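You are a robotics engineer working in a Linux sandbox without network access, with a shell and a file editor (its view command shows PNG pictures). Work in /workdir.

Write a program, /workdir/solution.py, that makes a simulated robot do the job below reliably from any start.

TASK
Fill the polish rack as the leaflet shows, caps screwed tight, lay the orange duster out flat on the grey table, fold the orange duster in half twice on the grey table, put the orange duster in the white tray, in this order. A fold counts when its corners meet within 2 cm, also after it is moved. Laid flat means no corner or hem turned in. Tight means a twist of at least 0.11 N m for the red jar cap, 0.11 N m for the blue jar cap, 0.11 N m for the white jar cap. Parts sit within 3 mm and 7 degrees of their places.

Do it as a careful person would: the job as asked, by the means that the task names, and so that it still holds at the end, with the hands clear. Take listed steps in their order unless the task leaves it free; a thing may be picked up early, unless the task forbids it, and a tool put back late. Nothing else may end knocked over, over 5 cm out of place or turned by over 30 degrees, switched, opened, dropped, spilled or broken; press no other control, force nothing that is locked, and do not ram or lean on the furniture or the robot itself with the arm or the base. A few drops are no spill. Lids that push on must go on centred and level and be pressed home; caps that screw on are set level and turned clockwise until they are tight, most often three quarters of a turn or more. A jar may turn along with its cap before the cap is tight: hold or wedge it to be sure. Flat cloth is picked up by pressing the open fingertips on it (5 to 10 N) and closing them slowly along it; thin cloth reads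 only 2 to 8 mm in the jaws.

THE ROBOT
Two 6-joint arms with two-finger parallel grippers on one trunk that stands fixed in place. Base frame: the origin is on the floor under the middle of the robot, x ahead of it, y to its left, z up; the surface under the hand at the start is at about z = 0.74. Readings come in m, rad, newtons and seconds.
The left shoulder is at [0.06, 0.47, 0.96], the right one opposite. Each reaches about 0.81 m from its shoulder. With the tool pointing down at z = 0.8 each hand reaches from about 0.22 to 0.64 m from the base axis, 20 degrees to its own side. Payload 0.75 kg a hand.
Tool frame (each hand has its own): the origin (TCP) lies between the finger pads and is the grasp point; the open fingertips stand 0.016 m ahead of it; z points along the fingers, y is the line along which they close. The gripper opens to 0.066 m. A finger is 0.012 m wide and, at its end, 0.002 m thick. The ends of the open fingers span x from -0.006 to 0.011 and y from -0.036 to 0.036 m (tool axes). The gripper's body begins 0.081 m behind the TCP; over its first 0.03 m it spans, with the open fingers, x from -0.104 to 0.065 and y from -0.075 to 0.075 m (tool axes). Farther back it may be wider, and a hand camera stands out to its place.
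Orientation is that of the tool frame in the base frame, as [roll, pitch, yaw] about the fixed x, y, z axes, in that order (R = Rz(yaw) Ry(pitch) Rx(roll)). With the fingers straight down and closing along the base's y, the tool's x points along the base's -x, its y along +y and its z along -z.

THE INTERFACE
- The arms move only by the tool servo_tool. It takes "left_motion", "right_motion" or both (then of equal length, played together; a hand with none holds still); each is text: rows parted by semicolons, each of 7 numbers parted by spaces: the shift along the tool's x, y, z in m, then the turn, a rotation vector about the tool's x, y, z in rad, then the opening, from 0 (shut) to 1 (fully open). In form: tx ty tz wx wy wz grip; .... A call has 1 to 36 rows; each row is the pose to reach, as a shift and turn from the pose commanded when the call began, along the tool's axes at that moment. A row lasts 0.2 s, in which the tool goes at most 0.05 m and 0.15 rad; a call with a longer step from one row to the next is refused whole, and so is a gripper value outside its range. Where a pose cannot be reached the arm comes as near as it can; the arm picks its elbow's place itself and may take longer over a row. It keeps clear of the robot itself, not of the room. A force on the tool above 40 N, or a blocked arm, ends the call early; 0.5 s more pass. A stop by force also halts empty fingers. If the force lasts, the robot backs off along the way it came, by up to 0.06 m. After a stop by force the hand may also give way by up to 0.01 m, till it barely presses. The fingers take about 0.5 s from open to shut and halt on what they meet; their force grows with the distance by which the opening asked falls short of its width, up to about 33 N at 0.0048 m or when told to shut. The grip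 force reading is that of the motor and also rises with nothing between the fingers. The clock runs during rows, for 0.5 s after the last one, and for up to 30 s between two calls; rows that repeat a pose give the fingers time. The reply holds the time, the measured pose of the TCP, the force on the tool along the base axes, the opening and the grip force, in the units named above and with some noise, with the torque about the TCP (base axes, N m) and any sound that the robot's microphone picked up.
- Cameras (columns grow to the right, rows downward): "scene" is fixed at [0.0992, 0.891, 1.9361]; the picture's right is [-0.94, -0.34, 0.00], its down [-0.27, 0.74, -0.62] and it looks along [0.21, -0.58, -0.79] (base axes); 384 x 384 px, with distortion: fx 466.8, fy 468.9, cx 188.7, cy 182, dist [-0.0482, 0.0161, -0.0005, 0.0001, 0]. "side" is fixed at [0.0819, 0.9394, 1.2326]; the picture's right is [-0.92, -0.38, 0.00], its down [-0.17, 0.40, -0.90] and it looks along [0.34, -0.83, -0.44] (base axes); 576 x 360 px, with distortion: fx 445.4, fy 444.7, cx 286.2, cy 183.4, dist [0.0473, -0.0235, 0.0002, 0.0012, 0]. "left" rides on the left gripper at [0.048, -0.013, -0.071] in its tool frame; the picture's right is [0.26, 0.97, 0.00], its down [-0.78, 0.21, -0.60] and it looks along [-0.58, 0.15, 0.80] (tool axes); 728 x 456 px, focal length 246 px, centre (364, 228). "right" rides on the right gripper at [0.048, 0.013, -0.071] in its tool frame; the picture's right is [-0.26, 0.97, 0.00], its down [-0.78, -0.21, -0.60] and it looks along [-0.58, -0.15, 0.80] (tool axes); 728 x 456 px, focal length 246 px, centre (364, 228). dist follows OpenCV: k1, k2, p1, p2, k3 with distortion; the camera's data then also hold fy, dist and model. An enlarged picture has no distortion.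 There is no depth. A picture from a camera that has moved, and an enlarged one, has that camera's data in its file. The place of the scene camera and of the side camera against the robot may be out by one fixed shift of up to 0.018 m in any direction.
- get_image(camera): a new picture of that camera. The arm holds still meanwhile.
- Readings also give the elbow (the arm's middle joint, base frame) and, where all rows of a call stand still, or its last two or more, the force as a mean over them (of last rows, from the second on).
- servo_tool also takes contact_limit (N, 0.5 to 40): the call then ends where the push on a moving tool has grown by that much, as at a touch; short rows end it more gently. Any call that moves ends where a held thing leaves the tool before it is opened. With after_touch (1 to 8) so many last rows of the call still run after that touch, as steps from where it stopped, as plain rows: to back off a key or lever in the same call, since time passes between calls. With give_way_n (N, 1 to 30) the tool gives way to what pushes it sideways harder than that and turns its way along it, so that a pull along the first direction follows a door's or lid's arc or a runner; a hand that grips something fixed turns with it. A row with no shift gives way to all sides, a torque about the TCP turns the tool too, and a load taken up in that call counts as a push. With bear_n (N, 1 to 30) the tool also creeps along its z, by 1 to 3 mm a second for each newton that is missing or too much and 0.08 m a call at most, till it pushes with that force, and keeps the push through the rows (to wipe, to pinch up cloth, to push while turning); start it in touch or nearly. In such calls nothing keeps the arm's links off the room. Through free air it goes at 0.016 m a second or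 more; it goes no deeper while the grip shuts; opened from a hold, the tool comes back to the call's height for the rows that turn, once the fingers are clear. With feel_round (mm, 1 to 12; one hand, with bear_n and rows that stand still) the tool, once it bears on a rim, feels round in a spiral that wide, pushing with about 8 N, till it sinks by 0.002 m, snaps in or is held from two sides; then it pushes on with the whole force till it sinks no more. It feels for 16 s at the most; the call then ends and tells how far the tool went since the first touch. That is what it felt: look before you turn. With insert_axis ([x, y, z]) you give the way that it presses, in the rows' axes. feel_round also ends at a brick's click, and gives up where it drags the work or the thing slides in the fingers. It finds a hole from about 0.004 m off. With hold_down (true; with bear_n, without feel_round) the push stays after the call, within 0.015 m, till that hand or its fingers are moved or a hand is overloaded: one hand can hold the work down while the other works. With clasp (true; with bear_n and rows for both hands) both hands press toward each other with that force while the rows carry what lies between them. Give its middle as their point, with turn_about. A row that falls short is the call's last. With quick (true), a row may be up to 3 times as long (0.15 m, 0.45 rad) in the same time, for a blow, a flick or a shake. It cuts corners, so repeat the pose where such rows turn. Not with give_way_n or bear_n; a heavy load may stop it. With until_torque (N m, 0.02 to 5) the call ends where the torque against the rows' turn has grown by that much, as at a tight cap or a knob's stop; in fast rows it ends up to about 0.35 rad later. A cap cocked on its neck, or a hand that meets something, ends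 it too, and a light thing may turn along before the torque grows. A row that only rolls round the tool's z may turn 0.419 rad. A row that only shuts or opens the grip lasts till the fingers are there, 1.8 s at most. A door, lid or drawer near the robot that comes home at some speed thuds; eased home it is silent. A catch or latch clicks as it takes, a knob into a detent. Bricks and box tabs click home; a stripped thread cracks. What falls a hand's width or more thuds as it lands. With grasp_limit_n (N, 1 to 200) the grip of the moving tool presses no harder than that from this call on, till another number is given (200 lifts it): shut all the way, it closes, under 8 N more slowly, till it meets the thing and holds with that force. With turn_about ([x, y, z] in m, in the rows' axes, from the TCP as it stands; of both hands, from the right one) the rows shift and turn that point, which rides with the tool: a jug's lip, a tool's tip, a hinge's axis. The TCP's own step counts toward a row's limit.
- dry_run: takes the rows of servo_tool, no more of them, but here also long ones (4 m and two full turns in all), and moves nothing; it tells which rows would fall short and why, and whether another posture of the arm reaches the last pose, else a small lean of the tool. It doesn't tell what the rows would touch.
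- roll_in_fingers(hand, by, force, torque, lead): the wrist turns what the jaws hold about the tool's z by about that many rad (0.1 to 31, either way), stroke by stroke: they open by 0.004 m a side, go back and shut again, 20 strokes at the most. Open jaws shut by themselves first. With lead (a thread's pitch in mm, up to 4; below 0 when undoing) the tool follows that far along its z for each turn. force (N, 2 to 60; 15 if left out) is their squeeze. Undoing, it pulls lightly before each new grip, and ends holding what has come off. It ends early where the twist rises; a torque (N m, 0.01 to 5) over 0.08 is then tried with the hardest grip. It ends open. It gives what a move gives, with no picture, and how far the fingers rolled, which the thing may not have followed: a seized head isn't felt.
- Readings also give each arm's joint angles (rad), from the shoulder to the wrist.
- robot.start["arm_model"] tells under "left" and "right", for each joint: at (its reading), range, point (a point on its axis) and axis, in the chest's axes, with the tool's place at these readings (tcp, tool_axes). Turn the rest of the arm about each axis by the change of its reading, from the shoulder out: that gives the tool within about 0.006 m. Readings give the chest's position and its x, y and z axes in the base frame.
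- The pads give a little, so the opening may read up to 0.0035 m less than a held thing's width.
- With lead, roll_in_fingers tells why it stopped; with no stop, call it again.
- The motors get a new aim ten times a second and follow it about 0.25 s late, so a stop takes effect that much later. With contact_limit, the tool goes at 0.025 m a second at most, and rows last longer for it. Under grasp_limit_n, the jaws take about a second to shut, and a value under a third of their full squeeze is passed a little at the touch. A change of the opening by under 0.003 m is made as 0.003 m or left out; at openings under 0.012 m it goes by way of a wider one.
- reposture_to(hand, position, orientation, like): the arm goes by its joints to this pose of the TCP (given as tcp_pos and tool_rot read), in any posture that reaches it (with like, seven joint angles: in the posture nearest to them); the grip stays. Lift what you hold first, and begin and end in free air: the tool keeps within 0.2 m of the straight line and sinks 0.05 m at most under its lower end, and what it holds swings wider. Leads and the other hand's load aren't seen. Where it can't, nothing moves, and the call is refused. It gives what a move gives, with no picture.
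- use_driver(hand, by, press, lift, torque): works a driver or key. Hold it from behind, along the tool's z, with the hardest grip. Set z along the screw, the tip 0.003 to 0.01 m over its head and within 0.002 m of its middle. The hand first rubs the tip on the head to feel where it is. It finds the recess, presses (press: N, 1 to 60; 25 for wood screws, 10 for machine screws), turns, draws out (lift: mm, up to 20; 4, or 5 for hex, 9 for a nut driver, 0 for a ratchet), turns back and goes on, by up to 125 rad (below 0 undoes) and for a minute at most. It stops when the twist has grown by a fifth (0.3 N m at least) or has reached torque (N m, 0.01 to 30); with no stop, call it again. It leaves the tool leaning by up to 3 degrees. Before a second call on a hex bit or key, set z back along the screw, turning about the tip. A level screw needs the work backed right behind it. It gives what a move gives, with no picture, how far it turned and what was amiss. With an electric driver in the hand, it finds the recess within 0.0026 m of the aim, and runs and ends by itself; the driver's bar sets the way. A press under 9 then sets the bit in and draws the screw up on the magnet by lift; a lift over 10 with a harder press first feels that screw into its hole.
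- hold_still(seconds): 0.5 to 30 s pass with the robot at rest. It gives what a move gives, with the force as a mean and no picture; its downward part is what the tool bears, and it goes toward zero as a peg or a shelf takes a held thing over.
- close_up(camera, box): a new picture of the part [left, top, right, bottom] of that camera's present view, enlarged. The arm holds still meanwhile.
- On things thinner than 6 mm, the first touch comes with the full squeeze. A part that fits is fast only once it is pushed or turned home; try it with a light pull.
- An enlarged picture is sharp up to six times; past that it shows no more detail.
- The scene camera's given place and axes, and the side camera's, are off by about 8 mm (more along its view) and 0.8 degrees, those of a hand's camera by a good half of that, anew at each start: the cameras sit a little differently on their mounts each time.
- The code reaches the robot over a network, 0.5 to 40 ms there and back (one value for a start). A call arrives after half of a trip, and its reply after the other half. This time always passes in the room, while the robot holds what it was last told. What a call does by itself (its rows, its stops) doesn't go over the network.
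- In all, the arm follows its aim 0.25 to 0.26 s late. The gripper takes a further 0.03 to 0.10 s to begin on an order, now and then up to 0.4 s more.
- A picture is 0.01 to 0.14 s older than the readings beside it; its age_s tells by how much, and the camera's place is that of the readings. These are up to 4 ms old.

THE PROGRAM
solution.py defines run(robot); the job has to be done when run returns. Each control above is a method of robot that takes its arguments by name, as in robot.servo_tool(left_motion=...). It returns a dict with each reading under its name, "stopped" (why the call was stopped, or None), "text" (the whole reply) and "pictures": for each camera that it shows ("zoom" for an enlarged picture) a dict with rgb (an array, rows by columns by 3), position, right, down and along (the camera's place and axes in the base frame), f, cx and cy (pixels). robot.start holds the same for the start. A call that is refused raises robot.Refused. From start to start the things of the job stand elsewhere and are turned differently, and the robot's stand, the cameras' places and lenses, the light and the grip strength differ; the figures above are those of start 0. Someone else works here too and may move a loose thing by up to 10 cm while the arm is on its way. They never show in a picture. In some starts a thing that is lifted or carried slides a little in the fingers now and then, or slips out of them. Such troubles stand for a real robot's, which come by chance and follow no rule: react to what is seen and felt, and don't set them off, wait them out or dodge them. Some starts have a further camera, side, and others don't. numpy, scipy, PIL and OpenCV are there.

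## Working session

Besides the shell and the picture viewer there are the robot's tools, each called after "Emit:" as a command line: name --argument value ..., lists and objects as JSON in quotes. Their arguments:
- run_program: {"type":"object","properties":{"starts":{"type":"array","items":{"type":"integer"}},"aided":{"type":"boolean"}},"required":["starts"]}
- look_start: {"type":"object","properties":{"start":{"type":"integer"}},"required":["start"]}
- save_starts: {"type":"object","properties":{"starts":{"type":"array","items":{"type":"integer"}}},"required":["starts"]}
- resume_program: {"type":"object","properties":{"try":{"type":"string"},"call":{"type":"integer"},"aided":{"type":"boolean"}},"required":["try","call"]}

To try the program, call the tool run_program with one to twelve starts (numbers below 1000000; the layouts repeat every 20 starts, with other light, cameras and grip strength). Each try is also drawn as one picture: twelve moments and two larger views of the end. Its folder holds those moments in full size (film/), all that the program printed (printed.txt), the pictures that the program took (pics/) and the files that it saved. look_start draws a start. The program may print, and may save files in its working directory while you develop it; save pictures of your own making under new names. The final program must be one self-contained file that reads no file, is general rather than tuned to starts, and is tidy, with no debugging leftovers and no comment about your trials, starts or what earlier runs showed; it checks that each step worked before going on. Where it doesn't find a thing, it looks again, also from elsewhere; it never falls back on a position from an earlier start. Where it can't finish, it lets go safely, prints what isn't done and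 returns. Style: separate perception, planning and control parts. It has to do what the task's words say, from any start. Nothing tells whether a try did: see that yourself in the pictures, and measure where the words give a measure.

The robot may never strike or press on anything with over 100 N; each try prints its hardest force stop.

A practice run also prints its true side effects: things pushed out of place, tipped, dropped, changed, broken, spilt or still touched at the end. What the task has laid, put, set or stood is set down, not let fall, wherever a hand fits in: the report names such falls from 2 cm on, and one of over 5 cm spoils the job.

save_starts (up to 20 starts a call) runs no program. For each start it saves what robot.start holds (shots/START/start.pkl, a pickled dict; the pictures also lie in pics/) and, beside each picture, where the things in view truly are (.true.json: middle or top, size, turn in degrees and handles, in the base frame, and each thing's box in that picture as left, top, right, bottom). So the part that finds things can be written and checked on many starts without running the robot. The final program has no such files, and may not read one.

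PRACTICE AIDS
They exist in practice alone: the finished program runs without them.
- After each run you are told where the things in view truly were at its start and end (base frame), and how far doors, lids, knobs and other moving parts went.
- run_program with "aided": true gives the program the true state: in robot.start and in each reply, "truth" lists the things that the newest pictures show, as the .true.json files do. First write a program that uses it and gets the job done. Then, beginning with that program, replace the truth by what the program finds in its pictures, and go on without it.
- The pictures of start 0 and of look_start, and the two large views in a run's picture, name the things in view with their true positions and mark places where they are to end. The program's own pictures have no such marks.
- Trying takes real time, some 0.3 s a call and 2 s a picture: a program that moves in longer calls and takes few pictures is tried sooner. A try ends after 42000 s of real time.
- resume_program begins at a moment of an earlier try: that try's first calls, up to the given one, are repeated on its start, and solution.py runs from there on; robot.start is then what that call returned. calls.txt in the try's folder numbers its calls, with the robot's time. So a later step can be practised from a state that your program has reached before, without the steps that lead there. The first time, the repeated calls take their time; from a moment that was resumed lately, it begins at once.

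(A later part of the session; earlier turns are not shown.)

```bash
cd /workdir && cat src/i_ways.py src/i_hands.py src/f_table.py
```

```text
ALONG, INNER, WIDTH2, TILT2, SHORT, ASIDE, END_Z, END_LEAN, DEPTH2 = 0.05, 0.044, 0.054, 0.12, 0.048, 0.002, 0.022, 0.6, 0.005
SKEWS, ROLL1, SPACING, WIDTH1, DEPTH1, END1 = (0.2, 0.2), 1, 0.105, 0.044, 0.005, 1
PINCH_WIDTH = 0.042
SCOOP_TILT = 0.75
# The hands' way when they lay the duster down, as distance to go and height: its lower hem is dragged out first.
DRAW = [(0.275, 0.235), (0.235, 0.215), (0.19, 0.19), (0.15, 0.15), (0.11, 0.11), (0.075, 0.075), (0.04, 0.04), (0.0, 0.016)]
# The same for the duster that hangs from its middle line, with the hands' lean.
DRAW_DOUBLED = [(0.2, 0.146, 0.21), (0.16, 0.124, 0.32), (0.11, 0.096, 0.42), (0.07, 0.071, 0.56), (0.035, 0.043, 0.7), (0.0, 0.016, 0.7)]
# The way of the folded duster's crease over the tray, as distance before the tray's middle and height.
TOW = [(0.14, 0.08), (0.09, 0.085), (0.05, 0.085), (0.015, 0.075), (-0.02, 0.055), (-0.055, 0.024)]


def line_legs(front, starts):
    """Lifts the duster in one hand, then lays it down in a line that runs away from the robot."""
    (arm, start), = starts.items()
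    tip, yaw = tip_of(start), yaw_of(start)

    def over(x, z):
        place = front + [x + 0.01, arm.sense * (0.08 - 0.55 * x), z]
        return place, easy_yaw(arm, yaw, place), UPRIGHT

    return [{arm: [(at_height(tip, TABLE + z), easy_yaw(arm, yaw, tip), UPRIGHT) for z in (0.2, 0.38)] + [over(0.03, 0.38)]},
            {arm: [over(*step) for step in ((0.05, 0.3), (0.1, 0.22), (0.15, 0.14), (0.21, 0.07), (0.26, 0.035))]}]


def hem_legs(front, length, offset, starts):
    """Lifts the duster by a hem and draws the hands `length` apart, then lays it down toward the robot.

    The hands are `offset` to the left of the hem's middle.
    """
    left, right = map(tip_of, starts.values())
    span, middle = left - right, (left + right) / 2
    turn, height = wrap(np.pi / 2 - bearing(span)), 0.29 if abs(offset) < 0.01 else 0.33

    def waypoint(arm, centre, share=1.0, landing=0.0):
        yaw, toward = yaw_of(starts[arm]), arm.sense * heading(bearing(span) + share * turn)
        twist = wrap(np.pi / 2 - yaw - turn, np.pi) + 0.2 * arm.sense
        gap = norm(span) + min(1, 3 * share) * max(0, length - norm(span))
        lean = (0.35 * share + 4 * max(0, 0.21 - gap)) * toward + landing * (0.65 * heading(0.2 * arm.sense) - 0.35 * toward)
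        return centre - gap / 2 * toward, yaw + share * turn + (share + landing) / 2 * twist, lean

    end = front + [0.014, offset, 0]
    run = min(within_reach(arm, waypoint(arm, end + [0.3, 0, height])[0])[0] for arm in starts) - end[0]
    rise = end + [run, 0, height] - middle
    lift = [(middle + rise * [share ** 2, share ** 2, np.sin(share * np.pi / 2)], share) for share in np.arange(1, 8) / 7]
    draw = [(end + [x * run / 0.3, 0, z], 1, min(1, 1.15 - 4 * x)) for x, z in DRAW]
    return [{arm: [waypoint(arm, *step) for step in leg] for arm in starts} for leg in (lift, draw)]


def ridge_legs(end, starts):
    """Lifts the duster by its middle line, then lays both halves down with that line at `end`."""
    left, right = map(tip_of, starts.values())

    def waypoint(arm, x, z, lean):
        yaw = yaw_of(starts[arm])
        return end + [x, -arm.sense * norm(left - right) / 2, z], yaw + wrap(np.pi / 2 - yaw, np.pi), END1 * lean * X + 0.3 * arm.sense * Y

    return [{arm: [(at_height(tip_of(start), TABLE + z), yaw_of(start), lean_of(start)) for z in (0.06, 0.15)]
             + [waypoint(arm, 0.2, 0.16, 0.21)] for arm, start in starts.items()},
            {arm: [waypoint(arm, *step) for step in DRAW_DOUBLED] for arm in starts}]


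def end_legs(way, back, corner, onward, starts):
    """Lifts the end of the duster that lies along `way` and draws it `back`, then takes it over to the other end's corner."""
    (arm, start), = starts.items()
    tip, yaw, lean = tip_of(start), yaw_of(start), lean_of(start)
    end = at_height(corner + (ALONG + ASIDE) * np.cross(Z, onward) - SHORT * onward, TABLE + END_Z)
    turn = wrap(bearing(onward) - bearing(way))

    def waypoint(share):
        rise = 0.1 * (np.sin(np.pi * share) if share < 0.5 else 2 * np.sqrt(share * (1 - share)))
        return (1 - share) * (tip - back) + share * end + rise * Z, yaw + share * turn, (1 - share) * lean - share * END_LEAN * onward

    return [{arm: [(tip + step, yaw, lean) for step in (0.04 * Z, 0.065 * Z - 0.4 * back, 0.08 * Z - back + 0.03 * way)]},
            {arm: [waypoint(share) for share in (0.3, 0.45, 0.6, 0.7, 0.8, 0.9, 0.96)]}, {arm: [waypoint(1)]}]


def shove_legs(turn, end, starts):
    """Turns the fingertips where they press, while they begin to slide to a point."""
    (arm, start), = starts.items()
    tip, yaw = at_height(tip_of(start), end[2]), yaw_of(start)
    return [{arm: [(tip + share ** 2 * (end - tip), yaw + turn * min(1, 1.8 * share), UPRIGHT) for share in np.arange(1, 8) / 7]}]


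def tow_legs(tray, trail, starts):
    """Lifts the folded duster's crease and draws it over the tray's left wall, so that the duster never hangs."""
    (arm, start), = starts.items()
    tip, yaw = at_height(tip_of(start), TABLE), yaw_of(start)
    back = square_to(tray, Y)
    lane, turn = at_height(tray[:3, 3] + 0.005 * np.cross(Z, back), TABLE), wrap(bearing(back) - bearing(trail))
    return [{arm: [(tip + 0.04 * Z, yaw, SCOOP_TILT * trail)]
             + [(lane + y * back + z * Z, yaw + turn, SCOOP_TILT * back) for y, z in TOW if y < (tip - lane) @ back]}]


def hem_pinches(arms, spread, boxes):
    """Pairs of places on the crumpled duster that the hands can pinch, the best first.

    Each comes as the hands' options, how far apart to draw them, and how far left of the hem's middle they then are.
    """
    found = []
    for (merit, handles, length), sense in itertools.product(spread.handle_pairs()[:8], (1, -1)):
        span = sense * (handles[0][0] - handles[1][0])
        turn, own = abs(wrap(np.pi / 2 - bearing(span))), dict(zip(arms, handles[::sense]))
        tips = {arm: inner - PINCH_WIDTH / 2 * inward for arm, (inner, inward, _) in own.items()}
        with contextlib.suppress(Setback):
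            if turn < 1.8:
                options = {arm: pinch_stances(arm, *own[arm], PINCH_WIDTH, boxes + fences(arm, tips), (0, 0.15)) for arm in arms}
                cost = sum(min(cost for cost, _ in stances) for stances in options.values())
                offset = 0 if length else sense * max(0, 0.225 - norm(span)) / 2
                found.append((merit * np.exp(-0.2 * cost - 0.08 * turn), options, length, offset))
    return [plan[1:] for plan in sorted(found, key=lambda plan: -plan[0])]


# The hand as boxes in the tool's frame: the rail, the camera, the bracket, the wrist and the fingers' roots.
HAND = np.array([[[-40, -78, -125], [40, 78, -81]], [[30, -30, -110], [66, 30, -65]], [[-112, -35, -180], [-30, 35, -95]],
                 [[-45, -45, -260], [45, 45, -125]], [[-16, -55, -81], [16, 55, -30]]]) / 1000
HAND_SKIN = np.array([low + (high - low) * [a, b, c] for low, high in HAND for a in np.linspace(0, 1, 4)
                      for b in np.linspace(0, 1, 4) for c in (0, 0.5, 1) if {0, 1} & {a, b}])
LEANS = 0.08 * np.array([[a, b, 0] for a in range(-14, 15) for b in range(-14, 15) if np.hypot(a, b) <= 14])
UPRIGHT = np.zeros(3)
STAND = (pose(), (0.35, 1.3, 0.855))


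def tip_of(frame):
    return apply(frame, FINGERTIP * Z)


def yaw_of(frame):
    return bearing(-turning(frame[:3, 2], -Z) @ frame[:3, 0])


def lean_of(frame):
    """A level vector that points the way the fingers lean and is as long as the lean's angle."""
    return unit(frame[:3, 2] * [1, 1, 0]) * angle_between(frame[:3, 2], -Z)


def at_tip(tip, yaw, lean):
    """The pose with the fingertips at a point, or a stack of such poses for a stack of leans."""
    turn = Rotation.from_rotvec(np.cross(lean, Z)).as_matrix() @ downward(yaw)
    return pose(turn, tip - FINGERTIP * turn[..., 2])


def within_reach(arm, point):
    """The point, or else the nearest one that the arm can hold its fingertips at."""
    outward = (point - arm.shoulder) * [1, 1, 0]
    return point - unit(outward) * max(0, norm(outward) - np.interp(point[2], [TABLE, TABLE + 0.2, TABLE + 0.4], [0.67, 0.75, 0.71]))


def easy_yaw(arm, yaw, point):
    """The yaw nearest to the given one that leaves the wrist plenty of roll at a point."""
    return arm.bearing_to(point) + np.clip(wrap(yaw - arm.bearing_to(point)), -1.7, 1.7)


def usable(arm, frames, boxes):
    """Which poses are in reach, with the wrist well bent and the hand clear of the robot's stand, the table and the boxes."""
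    good = arm.reaches(frames, 0.08, 2.6) & (arm.solve(frames)[:, 4] > 0.3)
    skin = HAND_SKIN @ frames[good, :3, :3].swapaxes(1, 2) + frames[good, None, :3, 3]
    good[good] = (skin[..., 2].min(axis=1) > TABLE + 0.004) & (clearance(skin, [STAND, *boxes]) > 0.005)
    return good


def low_vantage(arm, target, azimuth, boxes, lowest=0.4):
    """A pose from which the camera looks at a point from one side, from as low as it can; None if there is none."""
    eye, in_sight = arm.true_mount(arm.errors)[:3, 3], sight_test(arm)
    leans = LEANS[norm(LEANS) < 0.5]
    turns = np.vstack([at_tip(Z, azimuth + np.pi + swing, leans)[:, :3, :3] for swing in (0, -0.2, 0.2)])
    turns = turns[np.argsort(turns[:, 2, 2], kind="stable")]
    for elevation, distance in itertools.product(np.arange(lowest, 0.8, 0.1), (0.21, 0.17, 0.26)):
        place = target + distance * (np.cos(elevation) * heading(azimuth) + np.sin(elevation) * Z)
        frames = pose(turns, place - turns @ eye)
        for frame in frames[usable(arm, frames, boxes) & arm.reaches(frames) & arm.reaches(shifted(frames, 0.06 * Z))]:
            fingers = apply(frame, hand_points(FULL_OPENING))
            if (fingers[:, 2].min() > TABLE + 0.02 and clearance(fingers, boxes) > 0.012
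                    and in_sight(frame, target + rectangle(0, 0, 0.04, 0.04, 0)).all()):
                return frame
    return None


def fences(arm, tips):
    """As boxes, the space that is nearer to the other hand's fingertips than to this one's."""
    spans = [(tip, at_height(tip - tips[arm], 0)) for other, tip in tips.items() if other is not arm]
    return [(pose(rot(bearing(span) * Z), at_height(tip, 0)), (norm(span) + 0.012, 2, 2)) for tip, span in spans]


def plan_way(arm, start, waypoints, obstacles):
    """The cost and joint route of the smoothest way through close waypoints, leaning as nearly as wished."""
    costs, routes, former = np.zeros(1), arm.solve(start)[None, None], np.zeros((1, 3))
    for (tip, yaw, lean), boxes in zip(waypoints, obstacles):
        extras = LEANS[norm(lean + LEANS) < 1.2]
        frames = at_tip(within_reach(arm, tip), yaw, lean + extras)
        good = usable(arm, frames, boxes)
        if not good.any():
            return np.inf, None
        joints, extras = arm.solve(frames[good]), extras[good]
        steps = np.abs(joints[:, None, 3:] - routes[:, -1, 3:])
        totals = costs + 4 * norm(extras[:, None] - former) ** 2 + 0.5 * steps[..., 0] ** 2 + 20 * np.maximum(steps.max(axis=2) - 0.6, 0) ** 2
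        costs = totals.min(axis=1) + (5 if tip[2] < TABLE + 0.05 else 1) * norm(extras) ** 2 + 4 * np.maximum(0.55 - joints[:, 4], 0) ** 2
        routes, former = np.hstack([routes[totals.argmin(axis=1)], joints[:, None]]), extras
    return costs.min(), routes[costs.argmin(), 1:]


def plan_ways(starts, ways, boxes):
    """Each arm's cost and joint route from its starting pose through its waypoints, with the hands in step and apart.

    A waypoint is a place for the fingertips, a yaw and the lean that is wished there.
    """
    table = np.array([[np.hstack(waypoint) for waypoint in [(tip_of(start), yaw_of(start), lean_of(start)), *ways[arm]]]
                      for arm, start in starts.items()])
    table[..., 3] = np.unwrap(table[..., 3])
    steps = np.diff(table, axis=1)
    counts = np.maximum(norm(steps[..., :3]) / 0.045, norm(steps[..., 3:]) / 0.3).max(axis=0).astype(int) + 1
    progress = np.concatenate([k + np.arange(1, count + 1) / count for k, count in enumerate(counts)])
    table = interp1d(np.arange(len(counts) + 1), table, axis=1)(progress)
    tips = [dict(zip(starts, places)) for places in table[..., :3].swapaxes(0, 1)]
    return {arm: plan_way(arm, starts[arm], [(row[:3], row[3], row[4:]) for row in rows], [boxes + fences(arm, now) for now in tips])
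            for arm, rows in zip(starts, table)}


def pinch_stances(arm, inner, inward, slack, width, boxes, tilts=(0.0,), motion=pose()):
    """The cost and pose of the best pinch with the hand either way round.

    One fingertip is at `inner` and the other outward of it, give or take `slack`. A tilt makes the fingers point inward.
    The hand must be able to come from above, and to make the given motion afterwards.
    """
    leans, slopes = np.array(list(itertools.product(np.arange(-0.6, 0.95, 0.1), tilts))).T
    found = {}
    for stray, half in itertools.product(np.unique(np.linspace(-slack, slack, 9)), (-np.pi / 2, np.pi / 2)):
        closing = heading(bearing(inward) + stray)
        tip, yaw = inner - width / 2 * closing, bearing(closing) + half
        frames = at_tip(tip, yaw, np.outer(leans, heading(yaw)) + np.outer(slopes, closing))
        good = usable(arm, frames, boxes) & arm.reaches(motion @ frames) & arm.reaches(shifted(frames, 0.06 * Z))
        if good.any() and clearance([inner, inner - width * closing], boxes) > 0.014:
            costs = 0.6 * stray ** 2 + 0.5 * leans ** 2 + 2 * np.abs(slopes - tilts[0]) + 0.03 * arm.solve(frames)[:, 5] ** 2
            found.setdefault(half, []).extend(zip(costs[good], frames[good]))
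    if not found:
        raise Setback(f"the {arm.side} hand cannot pinch at {np.round(inner, 2)}")
    return [min(options, key=lambda option: option[0]) for options in found.values()]


def choose_hold(options, legs_from, boxes):
    """Picks one of each arm's (cost, pose) options, counting in the legs of waypoints that the hands have to go from there."""
    best = {}
    for k in range(max(map(len, options.values()))):
        choice = {arm: own[k % len(own)] for arm, own in options.items()}
        starts = {arm: frame for arm, (_, frame) in choice.items()}
        ways = {arm: [waypoint for leg in legs_from(starts) for waypoint in leg[arm]] for arm in starts}
        for arm, (cost, _) in plan_ways(starts, ways, boxes).items():
            if choice[arm][0] + 0.2 * cost < best.get(arm, (10.0,))[0]:
                best[arm] = choice[arm][0] + 0.2 * cost, starts[arm]
    if len(best) < len(options):
        raise Setback("no hold would let the hands go their way")
    return {arm: best[arm][1] for arm in options}


# ======================================================================================
# Perception: the dish, the tray and the free part of the table
# ======================================================================================

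def tray_pattern(name, size, radius, insets, turns, likeness):
    bend = [radius * heading(angle) for angle in np.linspace(0, 2 * np.pi, 16, endpoint=False) + np.pi / 16]
    rims = [np.array([point + np.sign(point) * [size[0] / 2 - radius - inset, size[1] / 2 - radius - inset, 0] + size[2] * Z
                      for point in bend]) for inset in insets]
    return Pattern(name, size, Shape([], rims, 0.003), along_outline(rectangle(0, 0, *size), sum(size[:2]) / 3)[0], turns, likeness)


DISH = tray_pattern("dish", (0.21, 0.24, 0.03), 0.016, [0.0021], 2, lambda red, green, blue: np.clip(4 * (blue - red) / (blue + red), 0, 1))
TRAY = tray_pattern("tray", (0.215, 0.215, 0.025), 0.008, [0, 0.004], 4,
                    lambda red, green, blue: np.clip(6 * (np.minimum(red, blue) - 1), -0.5, 1))


def find_tray(view, pattern, place, reach):
    """The pose of the dish or the tray within reach of a place, or None."""
    floor = np.vstack([along_outline(pattern.box(-inset)[:4], 0.01)[0] for inset in (0.02, 0.035, 0.05)]) + 0.004 * Z
    for guess in pattern.guesses(view, at_height(place, TABLE), reach):
        fit = fit_shape([view], pattern.shape, guess, (0.008, 0.005, 0.003), (0.03, 0.03, 1e-4, 1e-4, 1e-4, 0.2))
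        points = apply(fit.frame, floor)
        colours, white = view.colours(points[view.sees(points)]), view.white()
        colours = colours[orangeness(colours, white) < 0] / white + 0.03
        if fit.visible > 0.6 and fit.matched > 0.2 and len(colours) > 30 and np.median(pattern.likeness(*colours.T)) > 0.4:
            return fit.frame
    return None


def bare_run(view, start, direction):
    """How far bare table stretches from a point, as the median over some lines side by side; None if out of sight."""
    steps = np.arange(0, 0.45, 0.002)
    lines = start + steps[:, None] * direction + np.linspace(-0.04, 0.04, 9)[:, None, None] * np.cross(Z, direction)
    seen = view.sees(lines)
    ends = np.argmin(seen & np.all(np.abs(view.tints(lines)) < [0.12, 0.12, 0.45], axis=-1), axis=1)
    sure = seen[np.arange(len(ends)), np.minimum(ends + 3, len(steps) - 1)] & (ends > 0)
    return np.median(steps[ends[sure]]) if sure.sum() > 3 else None
```

```bash
cd /workdir && cat src/g_cloth.py exp/r1.py exp/lg.py
```

```text
# ======================================================================================
# Perception: the duster
# ======================================================================================

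SIDE = 0.27
THICKNESS = 0.004
STEP = 0.002


def orangeness(colours, white):
    """Above zero for the duster's colour, below it for everything else."""
    red, green, blue = np.moveaxis(colours / white + 0.01, -1, 0)
    return np.minimum(np.log(red / green) - 0.31, np.log(green / blue) - 0.12)


def evenly_spaced(outline):
    """A closed outline, smoothed, running anticlockwise in steps of STEP."""
    if np.cross(outline, np.roll(outline, -1, axis=0))[:, 2].sum() < 0:
        outline = outline[::-1]
    outline = np.mean([np.roll(outline, shift, axis=0) for shift in range(-2, 3)], axis=0)
    way = np.r_[0, np.cumsum(norm(np.diff(outline, axis=0)))]
    return np.column_stack([np.interp(np.arange(0, way[-1] + STEP / 2, STEP), way, values) for values in outline.T])


class Spread:
    """The duster's outline, as far as all the views agree on it."""

    def __init__(self, views, z=TABLE + THICKNESS):
        self.chart = chart = Chart((0.15, -0.7), (0.85, 0.6), z, 0.0015)
        seen = np.array([view.sees(chart.points, 0.02) for view in views])
        orange = np.array([orangeness(view.colours(chart.points), view.white()) > 0 for view in views]) & seen
        mask = (orange.any(axis=0) & (orange == seen).all(axis=0)).astype(np.uint8)
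        mask = cv2.morphologyEx(cv2.morphologyEx(mask, cv2.MORPH_CLOSE, np.ones((3, 3))), cv2.MORPH_OPEN, np.ones((3, 3)))
        contours, _ = cv2.findContours(mask, cv2.RETR_EXTERNAL, cv2.CHAIN_APPROX_NONE)
        contour = max(contours, key=cv2.contourArea, default=np.zeros((1, 1, 2), np.int32))
        self.area = cv2.contourArea(contour) * chart.cell ** 2
        self.outline = evenly_spaced(chart.place(contour[:, 0]))
        self.mask = cv2.drawContours(np.zeros_like(mask), [contour], -1, 1, cv2.FILLED)
        self.centre = chart.points[self.mask > 0].mean(axis=0)
        blind = cv2.dilate((~seen.any(axis=0)).astype(np.uint8), np.ones((7, 7)))
        self.unseen = self.outline[pixels(blind, chart.cells(self.outline) + 0.5) > 0]

    def at(self, index):
        return self.outline[np.asarray(index) % len(self.outline)]

    def covers(self, point):
        """Whether a point lies well inside the outline."""
        return pixels(self.mask, self.chart.cells([point]) + 0.5)[0] > 0 and norm((self.outline - point)[:, :2]).min() > 0.016

    def angles(self, reach):
        """The outline's inner angle at each of its points, measured over `reach` steps to either side."""
        ahead, behind = (np.roll(self.outline, shift, axis=0) - self.outline for shift in (-reach, reach))
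        return (bearing(behind.T) - bearing(ahead.T)) % (2 * np.pi)

    def tips(self):
        """The outline's sharp points: their indices, and how much each looks like a corner of the duster."""
        near, middle, far = (self.angles(reach) for reach in (8, 14, 20))
        sharpness = near + middle
        sharpest = np.min([np.roll(sharpness, shift) for shift in range(-10, 11)], axis=0)
        found = np.flatnonzero((sharpness == sharpest) & (middle < 2.3))
        misfit = ((near - 1.75) / 0.5) ** 2 + ((middle - 1.65) / 0.45) ** 2 + ((far - 1.6) / 0.5) ** 2
        return found, np.exp(-misfit[found] / 2)

    def inward(self, index):
        return unit(np.cross(Z, self.at(index + 5) - self.at(index - 5)))

    def axis(self, direction):
        """The way along a side of a squarish outline that is nearest to a direction."""
        angle = np.radians(cv2.minAreaRect(self.outline[:, :2].astype(np.float32))[2])
        return heading(bearing(direction) + wrap(angle - bearing(direction), np.pi / 2))

    def corners(self):
        """The far left, far right, near left and near right corners of a squarish outline."""
        ahead = self.axis(X)
        return self.outline[[np.argmax(self.outline @ (a * ahead + b * np.cross(Z, ahead))) for a in (1, -1) for b in (1, -1)]]

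    def edge(self, point, inward):
        """Where the outline crosses the line through a point near it."""
        offsets = (self.outline - point) * [1, 1, 0]
        near = (norm(np.cross(offsets, inward)) < 0.006) & (norm(offsets) < 0.04)
        if not near.any():
            raise Setback("the duster's edge is not where it should be")
        return self.outline[near].mean(axis=0)

    def spans(self):
        """The lengths of the left, right, far and near sides, and of the diagonals."""
        far_left, far_right, near_left, near_right = self.corners()
        return norm([far_left - near_left, far_right - near_right, far_left - far_right, near_left - near_right,
                     far_left - near_right, far_right - near_left])

    def is_rectangle(self, depth, width, tolerance):
        wanted = np.repeat([depth, width, np.hypot(depth, width)], 2)
        return not len(self.unseen) and np.all(np.abs(self.spans() - wanted) < tolerance) and self.area > 0.94 * depth * width

    def is_flat(self):
        """Whether all of the duster shows, with every corner out; the near hem may be a little wavy."""
        spans = self.spans()
        return (self.is_rectangle(SIDE, SIDE, 0.015) and self.area > 0.995 * SIDE ** 2 and spans[:3].min() > SIDE - 0.008
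                and spans[4:].min() > np.sqrt(2) * SIDE - 0.012 and np.ptp(spans[4:]) < 0.014)

    def left_end(self, expected):
        """The far left corner of the duster folded once, and the way its far hem runs into it; None if it does not show."""
        index = np.argmax(self.outline @ (X + Y) - 9 * (norm((self.outline - expected)[:, :2]) > 0.06))
        far_hem, left_hem = self.at(index - np.arange(8, 40)), self.at(index + np.arange(8, 50))
        onward, nearward = unit(far_hem[:8].mean(axis=0) - far_hem[-8:].mean(axis=0)), unit(left_hem[-8:].mean(axis=0) - left_hem[:8].mean(axis=0))
        if (norm((self.at(index) - expected)[:2]) > 0.06 or abs(onward @ nearward) > 0.25
                or norm(self.unseen - self.at(index)).min(initial=1) < 0.06):
            return None
        onward = unit(0.4 * onward + 0.6 * np.cross(nearward, Z))
        far = np.cross(onward, Z)
        return np.median(left_hem[:20] @ onward) * onward + np.median(far_hem[:15] @ far) * far + self.outline[0, 2] * Z, onward

    def handle(self, index, corner):
        """Where the inner fingertip lands for a pinch at a corner or a hem, the way inward, and its leeway."""
        inward = unit(unit(self.at(index + 12) - self.at(index)) + unit(self.at(index - 12) - self.at(index))) if corner else self.inward(index)
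        return at_height(self.at(index) + (0.031 if corner else 0.024) * inward, TABLE), inward, 0.95 if corner else 0.6

    def handle_pairs(self):
        """Pairs of places that may lie on one hem, the likeliest first.

        Each comes with its merit and with how far apart the hands may draw it. The first place is a corner.
        """
        (indices, likeness), found = self.tips(), []
        likeness = 0.1 + 0.9 * likeness
        for a, b in itertools.combinations(range(len(indices)), 2):
            chord, steps = norm(self.at(indices[a]) - self.at(indices[b])), indices[b] - indices[a]
            way = STEP * min(steps, len(self.outline) - steps)
            merit = likeness[a] * likeness[b] * (0.6 + 0.4 * np.exp(-((way - SIDE) / 0.03) ** 2)) * np.interp(chord, [0.1, 0.15, 0.28, 0.3], [0, 1, 1, 0.1])
            if merit > 0:
                found.append((merit, [self.handle(indices[k], True) for k in (a, b)], 0.22 if merit > 0.2 else chord - 0.02))
        for k, sense in itertools.product(range(len(indices)), (1, -1)):
            for steps in range(20, 132, 2):
                stretch = self.at(indices[k] + sense * np.arange(steps + 1)) - self.at(indices[k])
                if norm(np.cross(stretch, unit(stretch[-1]))).max() > 0.008:
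                    break
            if steps * STEP > 0.14:
                handles = [self.handle(indices[k], True), self.handle(indices[k] + sense * (steps - 14), False)]
                found.append((0.5 * likeness[k] * steps * STEP / SIDE, handles, 0))
        return sorted(found, key=lambda pair: -pair[0])


# full job, then the cloth sequence again and again with random settings
exec(open('/workdir/exp/lg.py').read())
MINUTES=globals().get('MINUTES',140)
_tow=DusterWork.tow
def tow(w,stack):
    D.stage='shove'; inspect_dev(w,stack,TABLE,[(p,.35) for p in(-20,20,50,110)])
    if true_max()>27: raise Setback('skip tow')
    _tow(w,stack)
DusterWork.tow=tow
def again(w):
    global SKEWS,SPACING,END1
    rng=np.random.default_rng(start_no())
    for attempt in range(30):
        SKEWS=tuple(rng.choice([.1,.2,.3],2)); SPACING=rng.choice([.096,.106,.116]); END1=rng.choice([.5,1.])
        note('par',[*SKEWS,SPACING,END1]); hold=w.spread_out(attempt>0); say('par',np.round(D.rec['par'],3).tolist())
        try:
            strip=w.fold_once(hold); C=C4()[D.order]
            if max(norm((C[1]-C[0])[:2]),norm((C[2]-C[3])[:2]))>.024: raise Setback('skip f2')
            stack=w.fold_twice(strip)
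            if true_max()>34: raise Setback('skip staging')
            w.put_away(stack); stack=Spread(D.views,TABLE+.016); inspect_dev(w,stack,TABLE+.004,[(p,.45) for p in(-20,20,50,110)]); say('DONE',offs()); flush('done')
        except Setback as e: say('FAIL',D.stage,e); flush(e); w.let_go()
DusterWork.fold_and_put_away=again
DusterWork.put_back=lambda w:None
_lg=DusterWork.let_go
def main(robot):
    begin(robot)
    try: job(robot)
    except Cap: say('cap')
# compact logging of the whole job
import json
def start_no():
    import re; return int(re.search(r'start(\d+)',os.getcwd()).group(1))
_print=print
def print(*a,**k): _print(*a,**k) if k else say('PRINT',*a)
def I(x): return np.round(np.asarray(x)*1000).astype(int).tolist()
def fl(F): return '%s y%.0f'%(mm(F[:2,3]),dg(bearing(F[:3,0])))
def describe(T): return 'y%.0f l%.0f>%.0f'%(dg(yaw_of(T)),dg(norm(lean_of(T))),dg(bearing(T[:3,2])))
def C4(): return np.array(D.truth['orange duster']['own_corners'])
def ordered(C): c=C.mean(0); return C[[np.argmax((C-c)@d) for d in ([1,1,0],[1,-1,0],[-1,1,0],[-1,-1,0])]]
_Spread=Spread.__init__
def _init(s,views,*a,**k): _Spread(s,views,*a,**k); D.views=views
Spread.__init__=_init
for kv in globals().get('P','').split(','):
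    if kv: globals()[kv.split('=')[0]]=float(kv.split('=')[1])
D.order=None; D.stage='spread'; D.rec={}
def has_truth(): return 'orange duster' in D.truth
def label():
    C=C4(); o=np.argsort(-C[:,1]); L=sorted(o[:2],key=lambda i:C[i,2]); R=sorted(o[2:],key=lambda i:C[i,2]); return [L[0],L[1],R[1],R[0]]
def label_flat():
    C=C4(); c=C.mean(0); return [int(np.argmax((C-c)@d)) for d in ([-1,1,0],[1,1,0],[1,-1,0],[-1,-1,0])]
def true_max(): C=C4(); return 1000*norm((C[:,None]-C)[...,:2]).max()
def offs():
    C=C4()[D.order]; d=C-C[0]; t=D.truth['orange duster']; r=unit((C.mean(0)-t['centre'])*[1,1,0]); out=rot(np.pi/4*Z)@r; side=rot(-np.pi/4*Z)@r
    return 'out',I(d@out)[1:],'side',I(d@side)[1:],'z',I(d[1:,2]),'MAX',round(true_max())
def note(key,value): D.rec[key]=value
def note_truth(key):
    if has_truth(): note(key,dict(n=D.n,C=C4()[D.order].tolist(),centre=list(D.truth['orange duster']['centre'])))
def _sv(sp,w,*a,**k):
    hx.dump((D.views,C4() if has_truth() else None,w,D.stage,D.order,a),'v/%04ds.spr'%D.n); c=sp.centre; h={'spread':.2,'f1':.16}.get(D.stage,.11)
    chart_png(D.views,sp,c[:2]-h,c[:2]+h,sp.outline[0,2]); r=(D.stage,'a%.2f'%(sp.area/SIDE**2))
    if D.stage=='spread':
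        if has_truth(): D.order=label_flat(); note_truth('flat')
        return r+((I(sp.spans()),) if sp.area>.93*SIDE**2 else ())
    if not has_truth(): return r+(I(sp.spans()),)
    note_truth(D.stage)
    if D.stage=='f1': C=C4()[D.order]; return r+('L',I(C[1]-C[0]),'R',I(C[2]-C[3]))
    return r+offs()
watch('survey',lambda *a,**k:_sv(*a,**k),DusterWork)
def stage(name,tag,ck=None):
    f=getattr(DusterWork,name)
    def g(w,*a):
        D.stage=tag
        if ck: w.sp=a[0] if a else None; w.order=D.order; checkpoint('%s%d'%(ck,D.n),w)
        return f(w,*a)
    setattr(DusterWork,name,g)
_say=say
def say(*a):
    if not (a[0] in('checkpoint',) or a[-1] is None): _say(*a)
stage('spread_out','spread','sp'); stage('fold_once','f1','flat'); stage('fold_twice','f2','strip'); stage('put_away','shove','stack'); stage('tow','tow','staged')
def _pin(r,w,G,*a):
    o=[float(mm(x.opening)) for x in G]; note('pinch_'+D.stage,o); note('pose_'+D.stage,[describe(x.tool) for x in G]); return o
watch('pinch',_pin,DusterWork)
watch('slide',lambda r,w,p,f,g:(p.name,I((g-f)[:2,3]),'miss',I((r-g)[:2,3])),DusterWork)
watch('far_left_corner',lambda r,w,e:(note_truth('held'),note('target',[r[0].tolist(),r[1].tolist()]),I(r[0]-e)[:2],round(dg(bearing(r[1]))),float(mm(w.right.opening)))[2:],DusterWork)
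watch('make_room',lambda r,w:(I([w.edge,w.mat[1,3]-.145]),'front',I(w.front[:2]),'dish',fl(w.homes[0]),'tray',fl(w.homes[1])),DusterWork)
_oot=DusterWork.open_on_table
def _o(w,aw,*a):
    if D.stage!='spread': note('end_'+D.stage,[(describe(x.tool),I(tip_of(x.tool)-TABLE*Z),float(mm(x.opening))) for x in aw])
    _oot(w,aw,*a)
DusterWork.open_on_table=_o
def seat_line(w,p):
    if not D.truth: return None
    if p.form is not CAP: e=seat_error(p); return p.name[:6],e[0],round(wrap(e[1],90)),e[2]
    t=D.truth[p.name.replace('cap','jar cap')]; j=D.truth[p.pocket+' compound jar']; return p.name[:5],mm(np.subtract(t['centre'],j['centre'])),t['tilt']
_put=RackWork.put_in
def _pi(w,p):
    checkpoint('part%d'%D.n,w); _put(w,p); D.seats=getattr(D,'seats',[])+[seat_line(w,p)]
    if p is w.parts[-1]: say('SEATS',D.seats)
RackWork.put_in=_pi
class Cap(BaseException): pass
_cl=Body.call
def _capped(s,control,**kw):
    if time.time()-D.t0>60*globals().get('MINUTES',100) and D.stage=='spread' or time.time()-D.t0>60*globals().get('MINUTES',100)+600: raise Cap()
    r=_cl(s,control,**kw)
    for a in s.arms:
        q=r.get(a.side+'_joint angles')
        if q is not None and (np.abs(np.array(q)[JOINTS]-a.joints).max()>.15 or q[5]<.1): say('JOINTS',a.side,q,a.joints)
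    return r
Body.call=_capped
def flush(why=''):
    note('why',str(why)); open('rec.txt','a').write(json.dumps(D.rec,default=float)+'\n'); D.rec={}
def inspect_dev(w,stack,z,plan):
    t=w.trail; o=np.cross(Z,t); c=at_height(stack.outline[np.argmax(stack.outline@(t+o))],z+.01)-.004*(t+o); V=[]
    for phi,low in plan:
        v=w.side_view(c,bearing(t)+np.radians(phi),low)
        if v is not None: V.append((phi,v))
    hx.dump((V,C4()[D.order] if has_truth() else None,c,t,D.stage),'v/%04di.ins'%D.n); say('inspected',[(p,round(90-dg(angle_between(v.eye-c,Z)))) for p,v in V])
```

```bash
cd /workdir && cat l.sh lc.sh; for s in 540 545 547 548 550 552 554 556 557 558 559 543; do echo "== $s"; grep -E "FAIL|PRINT|make_room|slide" runs/111_start$s/printed.txt | grep -v "skip" | cut -c1-130 | awk '{k=$0; sub(/^[0-9 ]+/,"",k); print}' | head -14; done
```

```text
#!/bin/bash
# l.sh RUN [from-pattern]: compact log, optionally from the first line matching a pattern
for f in /workdir/runs/$1*/out.txt; do echo "== $(basename $(dirname $f))"; sed -E 's/array//g; s/np\.float64//g; s/ [0-9]+s\/[0-9]+\]//; s/[(),\x27]//g; s/ +/ /g; s/\[ /[/g; s/^\[//' $f | awk -v p="$2" 'p==""||$0~p{on=1} on'; done
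#!/bin/bash
./l.sh $1 ${2:-make_room} | grep -vE 'PRINT Trying' | sed -E 's/survey spread//; s/call servo_tool \{\} stopped//; s/pinch Setback the/X/; s/ hand has no good hold of the duster//; s/; the comm.*//; s/in row [0-9]+ //; s/hand: the held thing left the tool/SLIP/; s/pinch //' | cut -c1-${3:-60} | paste -sd'|' | fold -w 2000
== 540
== 545
== 547
== 548
== 550
== 552
== 554
== 556
== 557
== 558
== 559
== 543
```

```bash
cd /workdir && for s in 540 545 547 548 550 552 554 556 557 558 559 543; do echo "== $s"; ./l.sh 111_start$s | grep -E "FAIL|PRINT [^T]|make_room|slide" | grep -v "skip" | cut -c1-110 | head -12; done
```

```text
== 540
474 slide dish [-11 -105] miss [1 3]
474 make_room [253 209] front [330 9] dish [399.4 -206.1] y4 tray [656. -307.3] y-7
578 slide tray [-30 0] miss [2 -1]
845 slide tray [-2 1] miss [2 -1]
893 FAIL tow the duster is not within the trays walls
1034 FAIL shove the right hand cannot get a view of [0.9 0.1 0.8]
1187 FAIL shove the right hand cannot get a view of [0.9 0.1 0.8]
1275 FAIL shove the right hand cannot get a view of [0.9 0.1 0.8]
1454 FAIL shove the right hand cannot get a view of [0.9 0.1 0.8]
1615 FAIL shove the right hand cannot get a view of [0.9 0.1 0.8]
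1684 FAIL f1 the first fold is not true
1875 FAIL shove the right hand cannot get a view of [0.9 0.1 0.8]
== 545
400 make_room [262 217] front [330 17] dish [400.1 -295.9] y-2 tray [669. -307.] y15
563 slide tray [-28 11] miss [-2 1]
972 slide tray [1 -8] miss [-1 8]
1022 FAIL tow the duster is not within the trays walls
1861 PRINT Stopping as the duster would not lie flat.
1862 PRINT Not done: the duster is not folded and put away.
== 547
444 make_room Setback the tray was not found
444 PRINT Stopping as the tray was not found.
446 PRINT Not done: the duster is not folded and put away.
== 548
408 slide dish [-29 -130] miss [4 3]
408 make_room [254 212] front [330 12] dish [418.9 -178. ] y-1 tray [662.8 -305.1] y-6
590 slide tray [-34 1] miss [-3 0]
639 FAIL tow the duster is not within the trays walls
946 slide Setback the right hand cannot pinch at [0.8 0.1 0.8]
946 FAIL shove the right hand cannot pinch at [0.8 0.1 0.8]
1074 slide Setback the right hand cannot pinch at [0.9 -0.1 0.8]
1074 FAIL shove the right hand cannot pinch at [0.9 -0.1 0.8]
1215 slide Setback the right hand cannot pinch at [0.8 0.1 0.8]
1215 FAIL shove the right hand cannot pinch at [0.8 0.1 0.8]
1296 slide Setback the right hand cannot pinch at [0.8 0.1 0.8]
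1296 FAIL shove the right hand cannot pinch at [0.8 0.1 0.8]
== 550
393 make_room [248 210] front [330 10] dish [398.5 -321.5] y-4 tray [654.3 -335.3] y7
637 slide tray [-11 15] miss [-4 0]
688 FAIL tow the tray was not found
825 slide tray [4 -1] miss [-4 1]
1174 slide tray [4 -6] miss [-4 6]
1223 FAIL tow the tray was not found
1478 slide tray [3 -8] miss [-3 8]
1531 FAIL tow the tray was not found
1638 slide tray [4 -11] miss [-4 11]
1688 FAIL tow the tray was not found
== 552
391 make_room [235 95] front [295 -105] dish [384.7 -427.3] y-2 tray [629.2 -443.6] y-9
488 slide tray [-3 16] miss [3 -16]
1051 slide tray [-3 16] miss [3 -16]
1228 FAIL f1 the first fold is not true
1368 slide tray [-6 16] miss [6 -16]
1412 FAIL tow the duster is not within the trays walls
1617 FAIL shove the right hand cannot get a view of [0.9 0.1 0.8]
1737 FAIL shove the right hand cannot get a view of [0.9 0.1 0.8]
== 554
409 slide dish [-22 -34] miss [1 3]
409 make_room [251 115] front [312 -85] dish [407.8 -370.5] y3 tray [656. -434.1] y8
567 slide tray [-32 33] miss [3 -1]
794 slide tray [0 -3] miss [0 3]
839 FAIL tow the tray was not found
968 slide tray [3 -8] miss [-3 8]
1012 FAIL tow the tray was not found
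1142 slide tray [5 -8] miss [-5 8]
1184 FAIL tow the folded duster is not square
1403 slide tray [1 -10] miss [3 0]
1567 slide tray [-1 -1] miss [1 1]
1772 slide tray [-2 0] miss [2 0]
== 556
383 make_room [258 210] front [330 10] dish [415.8 -298.6] y-1 tray [659.8 -306.5] y2
484 slide tray [-6 8] miss [-2 0]
748 slide tray [-7 0] miss [7 0]
805 FAIL tow the tray was not found
1584 slide Setback the right hand cannot pinch at [0.8 -0.4 0.8]
1584 FAIL shove the right hand cannot pinch at [0.8 -0.4 0.8]
1732 slide Setback the right hand cannot pinch at [0.8 -0.4 0.8]
1732 FAIL shove the right hand cannot pinch at [0.8 -0.4 0.8]
== 557
402 slide dish [-3 -39] miss [-1 0]
402 make_room [243 109] front [307 -91] dish [381.4 -372.4] y3 tray [636.4 -411.3] y0
608 slide tray [-18 0] miss [0 0]
783 slide tray [-1 -2] miss [1 2]
1020 slide tray [0 -1] miss [0 1]
1380 slide tray [0 -1] miss [0 1]
1426 FAIL tow the tray was not found
1538 slide tray [0 2] miss [0 -2]
1582 FAIL tow the tray was not found
1710 slide tray [1 2] miss [-1 -2]
1891 slide tray [1 -3] miss [-1 3]
== 558
265 PRINT Stopping as the coarse jar would not go into its place.
266 PRINT Not done: the coarse jar is not in the rack; the fine jar is not in the rack; the finish jar is not 
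== 559
427 slide dish [-5 -157] miss [-1 3]
427 make_room [244 309] front [330 30] dish [383.6 -133.4] y1 tray [615. -199.7] y-1
1409 PRINT Stopping as the duster would not lie flat.
1411 PRINT Not done: the duster is not folded and put away.
== 543
397 make_room [290 148] front [335 -52] dish [429.4 -377.6] y-2 tray [662.3 -405.8] y-2
526 slide tray [7 28] miss [-4 -4]
746 slide tray [5 7] miss [-5 -7]
952 slide tray [6 -1] miss [-6 1]
1246 FAIL f1 the first fold is not true
1364 FAIL f1 the first fold is not true
1681 slide tray [6 2] miss [-6 -2]
1856 slide tray [12 1] miss [-12 -1]
```

```bash
cd /workdir && ./l.sh 111_start540 | awk '$1>=840 && $1<=1040' | cut -c1-140; echo; ./l.sh 111_start545 | awk '$1>=970 && $1<=1200' | cut -c1-140 | head -40; ls runs/111_start540; ls runs/111_start540/v | awk -F. '{print $1}' | awk '$1+0>=885 && $1+0<=900' | paste -sd' '; cat dev/vm.py
```

```text
840 survey f2 a0.27 out [4 8 -11] side [11 12 4] z [3 18 30] MAX 21
845 slide tray [-2 1] miss [2 -1]
855 survey shove a0.26 out [3 10 -10] side [11 11 2] z [4 18 30] MAX 22
872 inspected [-20 26 20 27 50 20 110 20]
893 survey tow a0.26 out [6 10 -10] side [1 0 -6] z [5 18 28] MAX 21
893 FAIL tow the duster is not within the trays walls
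901 survey spread a0.25
908 pinch [8.4]
916 survey spread a0.32
922 pinch [3.6 2.0]
923 PRINT Trying again as the right hand has no good hold of the duster.
932 survey spread a0.28
939 pinch Setback the right hand has no good hold of the duster
939 PRINT Trying again as the right hand has no good hold of the duster.
947 survey spread a0.29
953 call servo_tool {grasp_limit_n: 200} stopped in row 3 left hand: the held thing left the tool; the commanded pose is now the measured on
954 pinch [7.6]
962 survey spread a0.50
970 pinch [4.2 2.8]
979 survey spread a0.84
987 pinch [5.9 3.4]
998 survey spread a1.03 [270 273 270 267 377 387]
998 par [0.2 0.2 0.116 1.0]
1006 pinch [7.0 6.4]
1015 survey f1 a0.51 L [1 2 6] R [5 4 13]
1020 pinch [12.3]
1024 far_left_corner [8 -6] 90 11.5
1032 survey f2 a0.26 out [2 7 -13] side [2 1 -1] z [6 10 24] MAX 20
1034 FAIL shove the right hand cannot get a view of [0.9 0.1 0.8]

972 slide tray [1 -8] miss [-1 8]
982 survey shove a0.27 out [7 10 -2] side [7 13 10] z [7 15 24] MAX 17
999 inspected [-20 26 20 21 50 21 110 20]
1022 survey tow a0.27 out [8 13 -3] side [2 0 0] z [7 16 23] MAX 16
1022 FAIL tow the duster is not within the trays walls
1029 survey spread a0.26
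1035 pinch [4.2]
1043 survey spread a0.40
1049 pinch [2.9 2.9]
1058 survey spread a0.37
1064 pinch [2.5 8.6]
1075 survey spread a0.40
1081 pinch [9.1]
1089 survey spread a0.29
1095 pinch [6.5 4.2]
1104 survey spread a0.29
1112 pinch [4.7 8.2]
1121 survey spread a0.31
1127 pinch [8.4]
1135 survey spread a0.33
1142 pinch [4.7 7.8]
1152 survey spread a0.95 [266 216 276 258 324 390]
1160 pinch [2.9 12.5]
1170 survey spread a0.25
1175 pinch [2.5 6.5]
1185 survey spread a0.95 [259 250 265 245 356 365]
1191 pinch [2.9 3.4]
1200 survey spread a0.93 [267 240 272 250 373 354]
calls.txt
ck_flat1152.pkl
ck_flat1240.pkl
ck_flat1420.pkl
ck_flat1578.pkl
ck_flat1669.pkl
ck_flat1757.pkl
ck_flat1841.pkl
ck_flat523.pkl
ck_flat720.pkl
ck_flat809.pkl
ck_flat998.pkl
ck_part109.pkl
ck_part139.pkl
ck_part170.pkl
ck_part225.pkl
ck_part274.pkl
ck_part327.pkl
ck_part417.pkl
ck_part73.pkl
ck_sp1035.pkl
ck_sp1188.pkl
ck_sp1276.pkl
ck_sp1455.pkl
ck_sp1616.pkl
ck_sp1685.pkl
ck_sp1772.pkl
ck_sp1876.pkl
ck_sp474.pkl
ck_sp606.pkl
ck_sp737.pkl
ck_sp894.pkl
ck_stack1032.pkl
ck_stack1185.pkl
ck_stack1273.pkl
ck_stack1452.pkl
ck_stack1613.pkl
ck_stack1873.pkl
ck_stack559.pkl
ck_stack840.pkl
ck_staged872.pkl
ck_strip1015.pkl
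ck_strip1166.pkl
ck_strip1256.pkl
ck_strip1435.pkl
ck_strip1596.pkl
ck_strip1856.pkl
ck_strip540.pkl
ck_strip822.pkl
film
film.png
moves.txt
out.txt
pics
printed.txt
rec.txt
solution.py
v
0887 0889 0891 0893 0893c 0893s 0896 0898
# montage of stored views: python dev/vm.py cols width run:call ...
import sys,glob; sys.path.insert(0,'/workdir/dev'); import hx; hx.source(globals())
cols,W=int(sys.argv[1]),int(sys.argv[2]); ims=[]
for a in sys.argv[3:]:
    r,n=a.split(':'); fs=sorted(glob.glob('/workdir/runs/%s*/v/[0-9][0-9][0-9][0-9].pkl'%r)); f=[x for x in fs if int(x[-8:-4])<=int(n)][-1]
    v=hx.load(f); im=np.clip(v.rgb,0,255).astype(np.uint8)[...,::-1].copy()
    im=cv2.resize(im,(W,W*456//728),interpolation=cv2.INTER_AREA); cv2.putText(im,r[-3:]+':'+f[-8:-4],(4,14),0,.45,(0,0,255),1); ims.append(im)
while len(ims)%cols: ims.append(np.zeros_like(ims[0]))
cv2.imwrite('/workdir/view/m.png',np.vstack([np.hstack(ims[i:i+cols]) for i in range(0,len(ims),cols)]))
```

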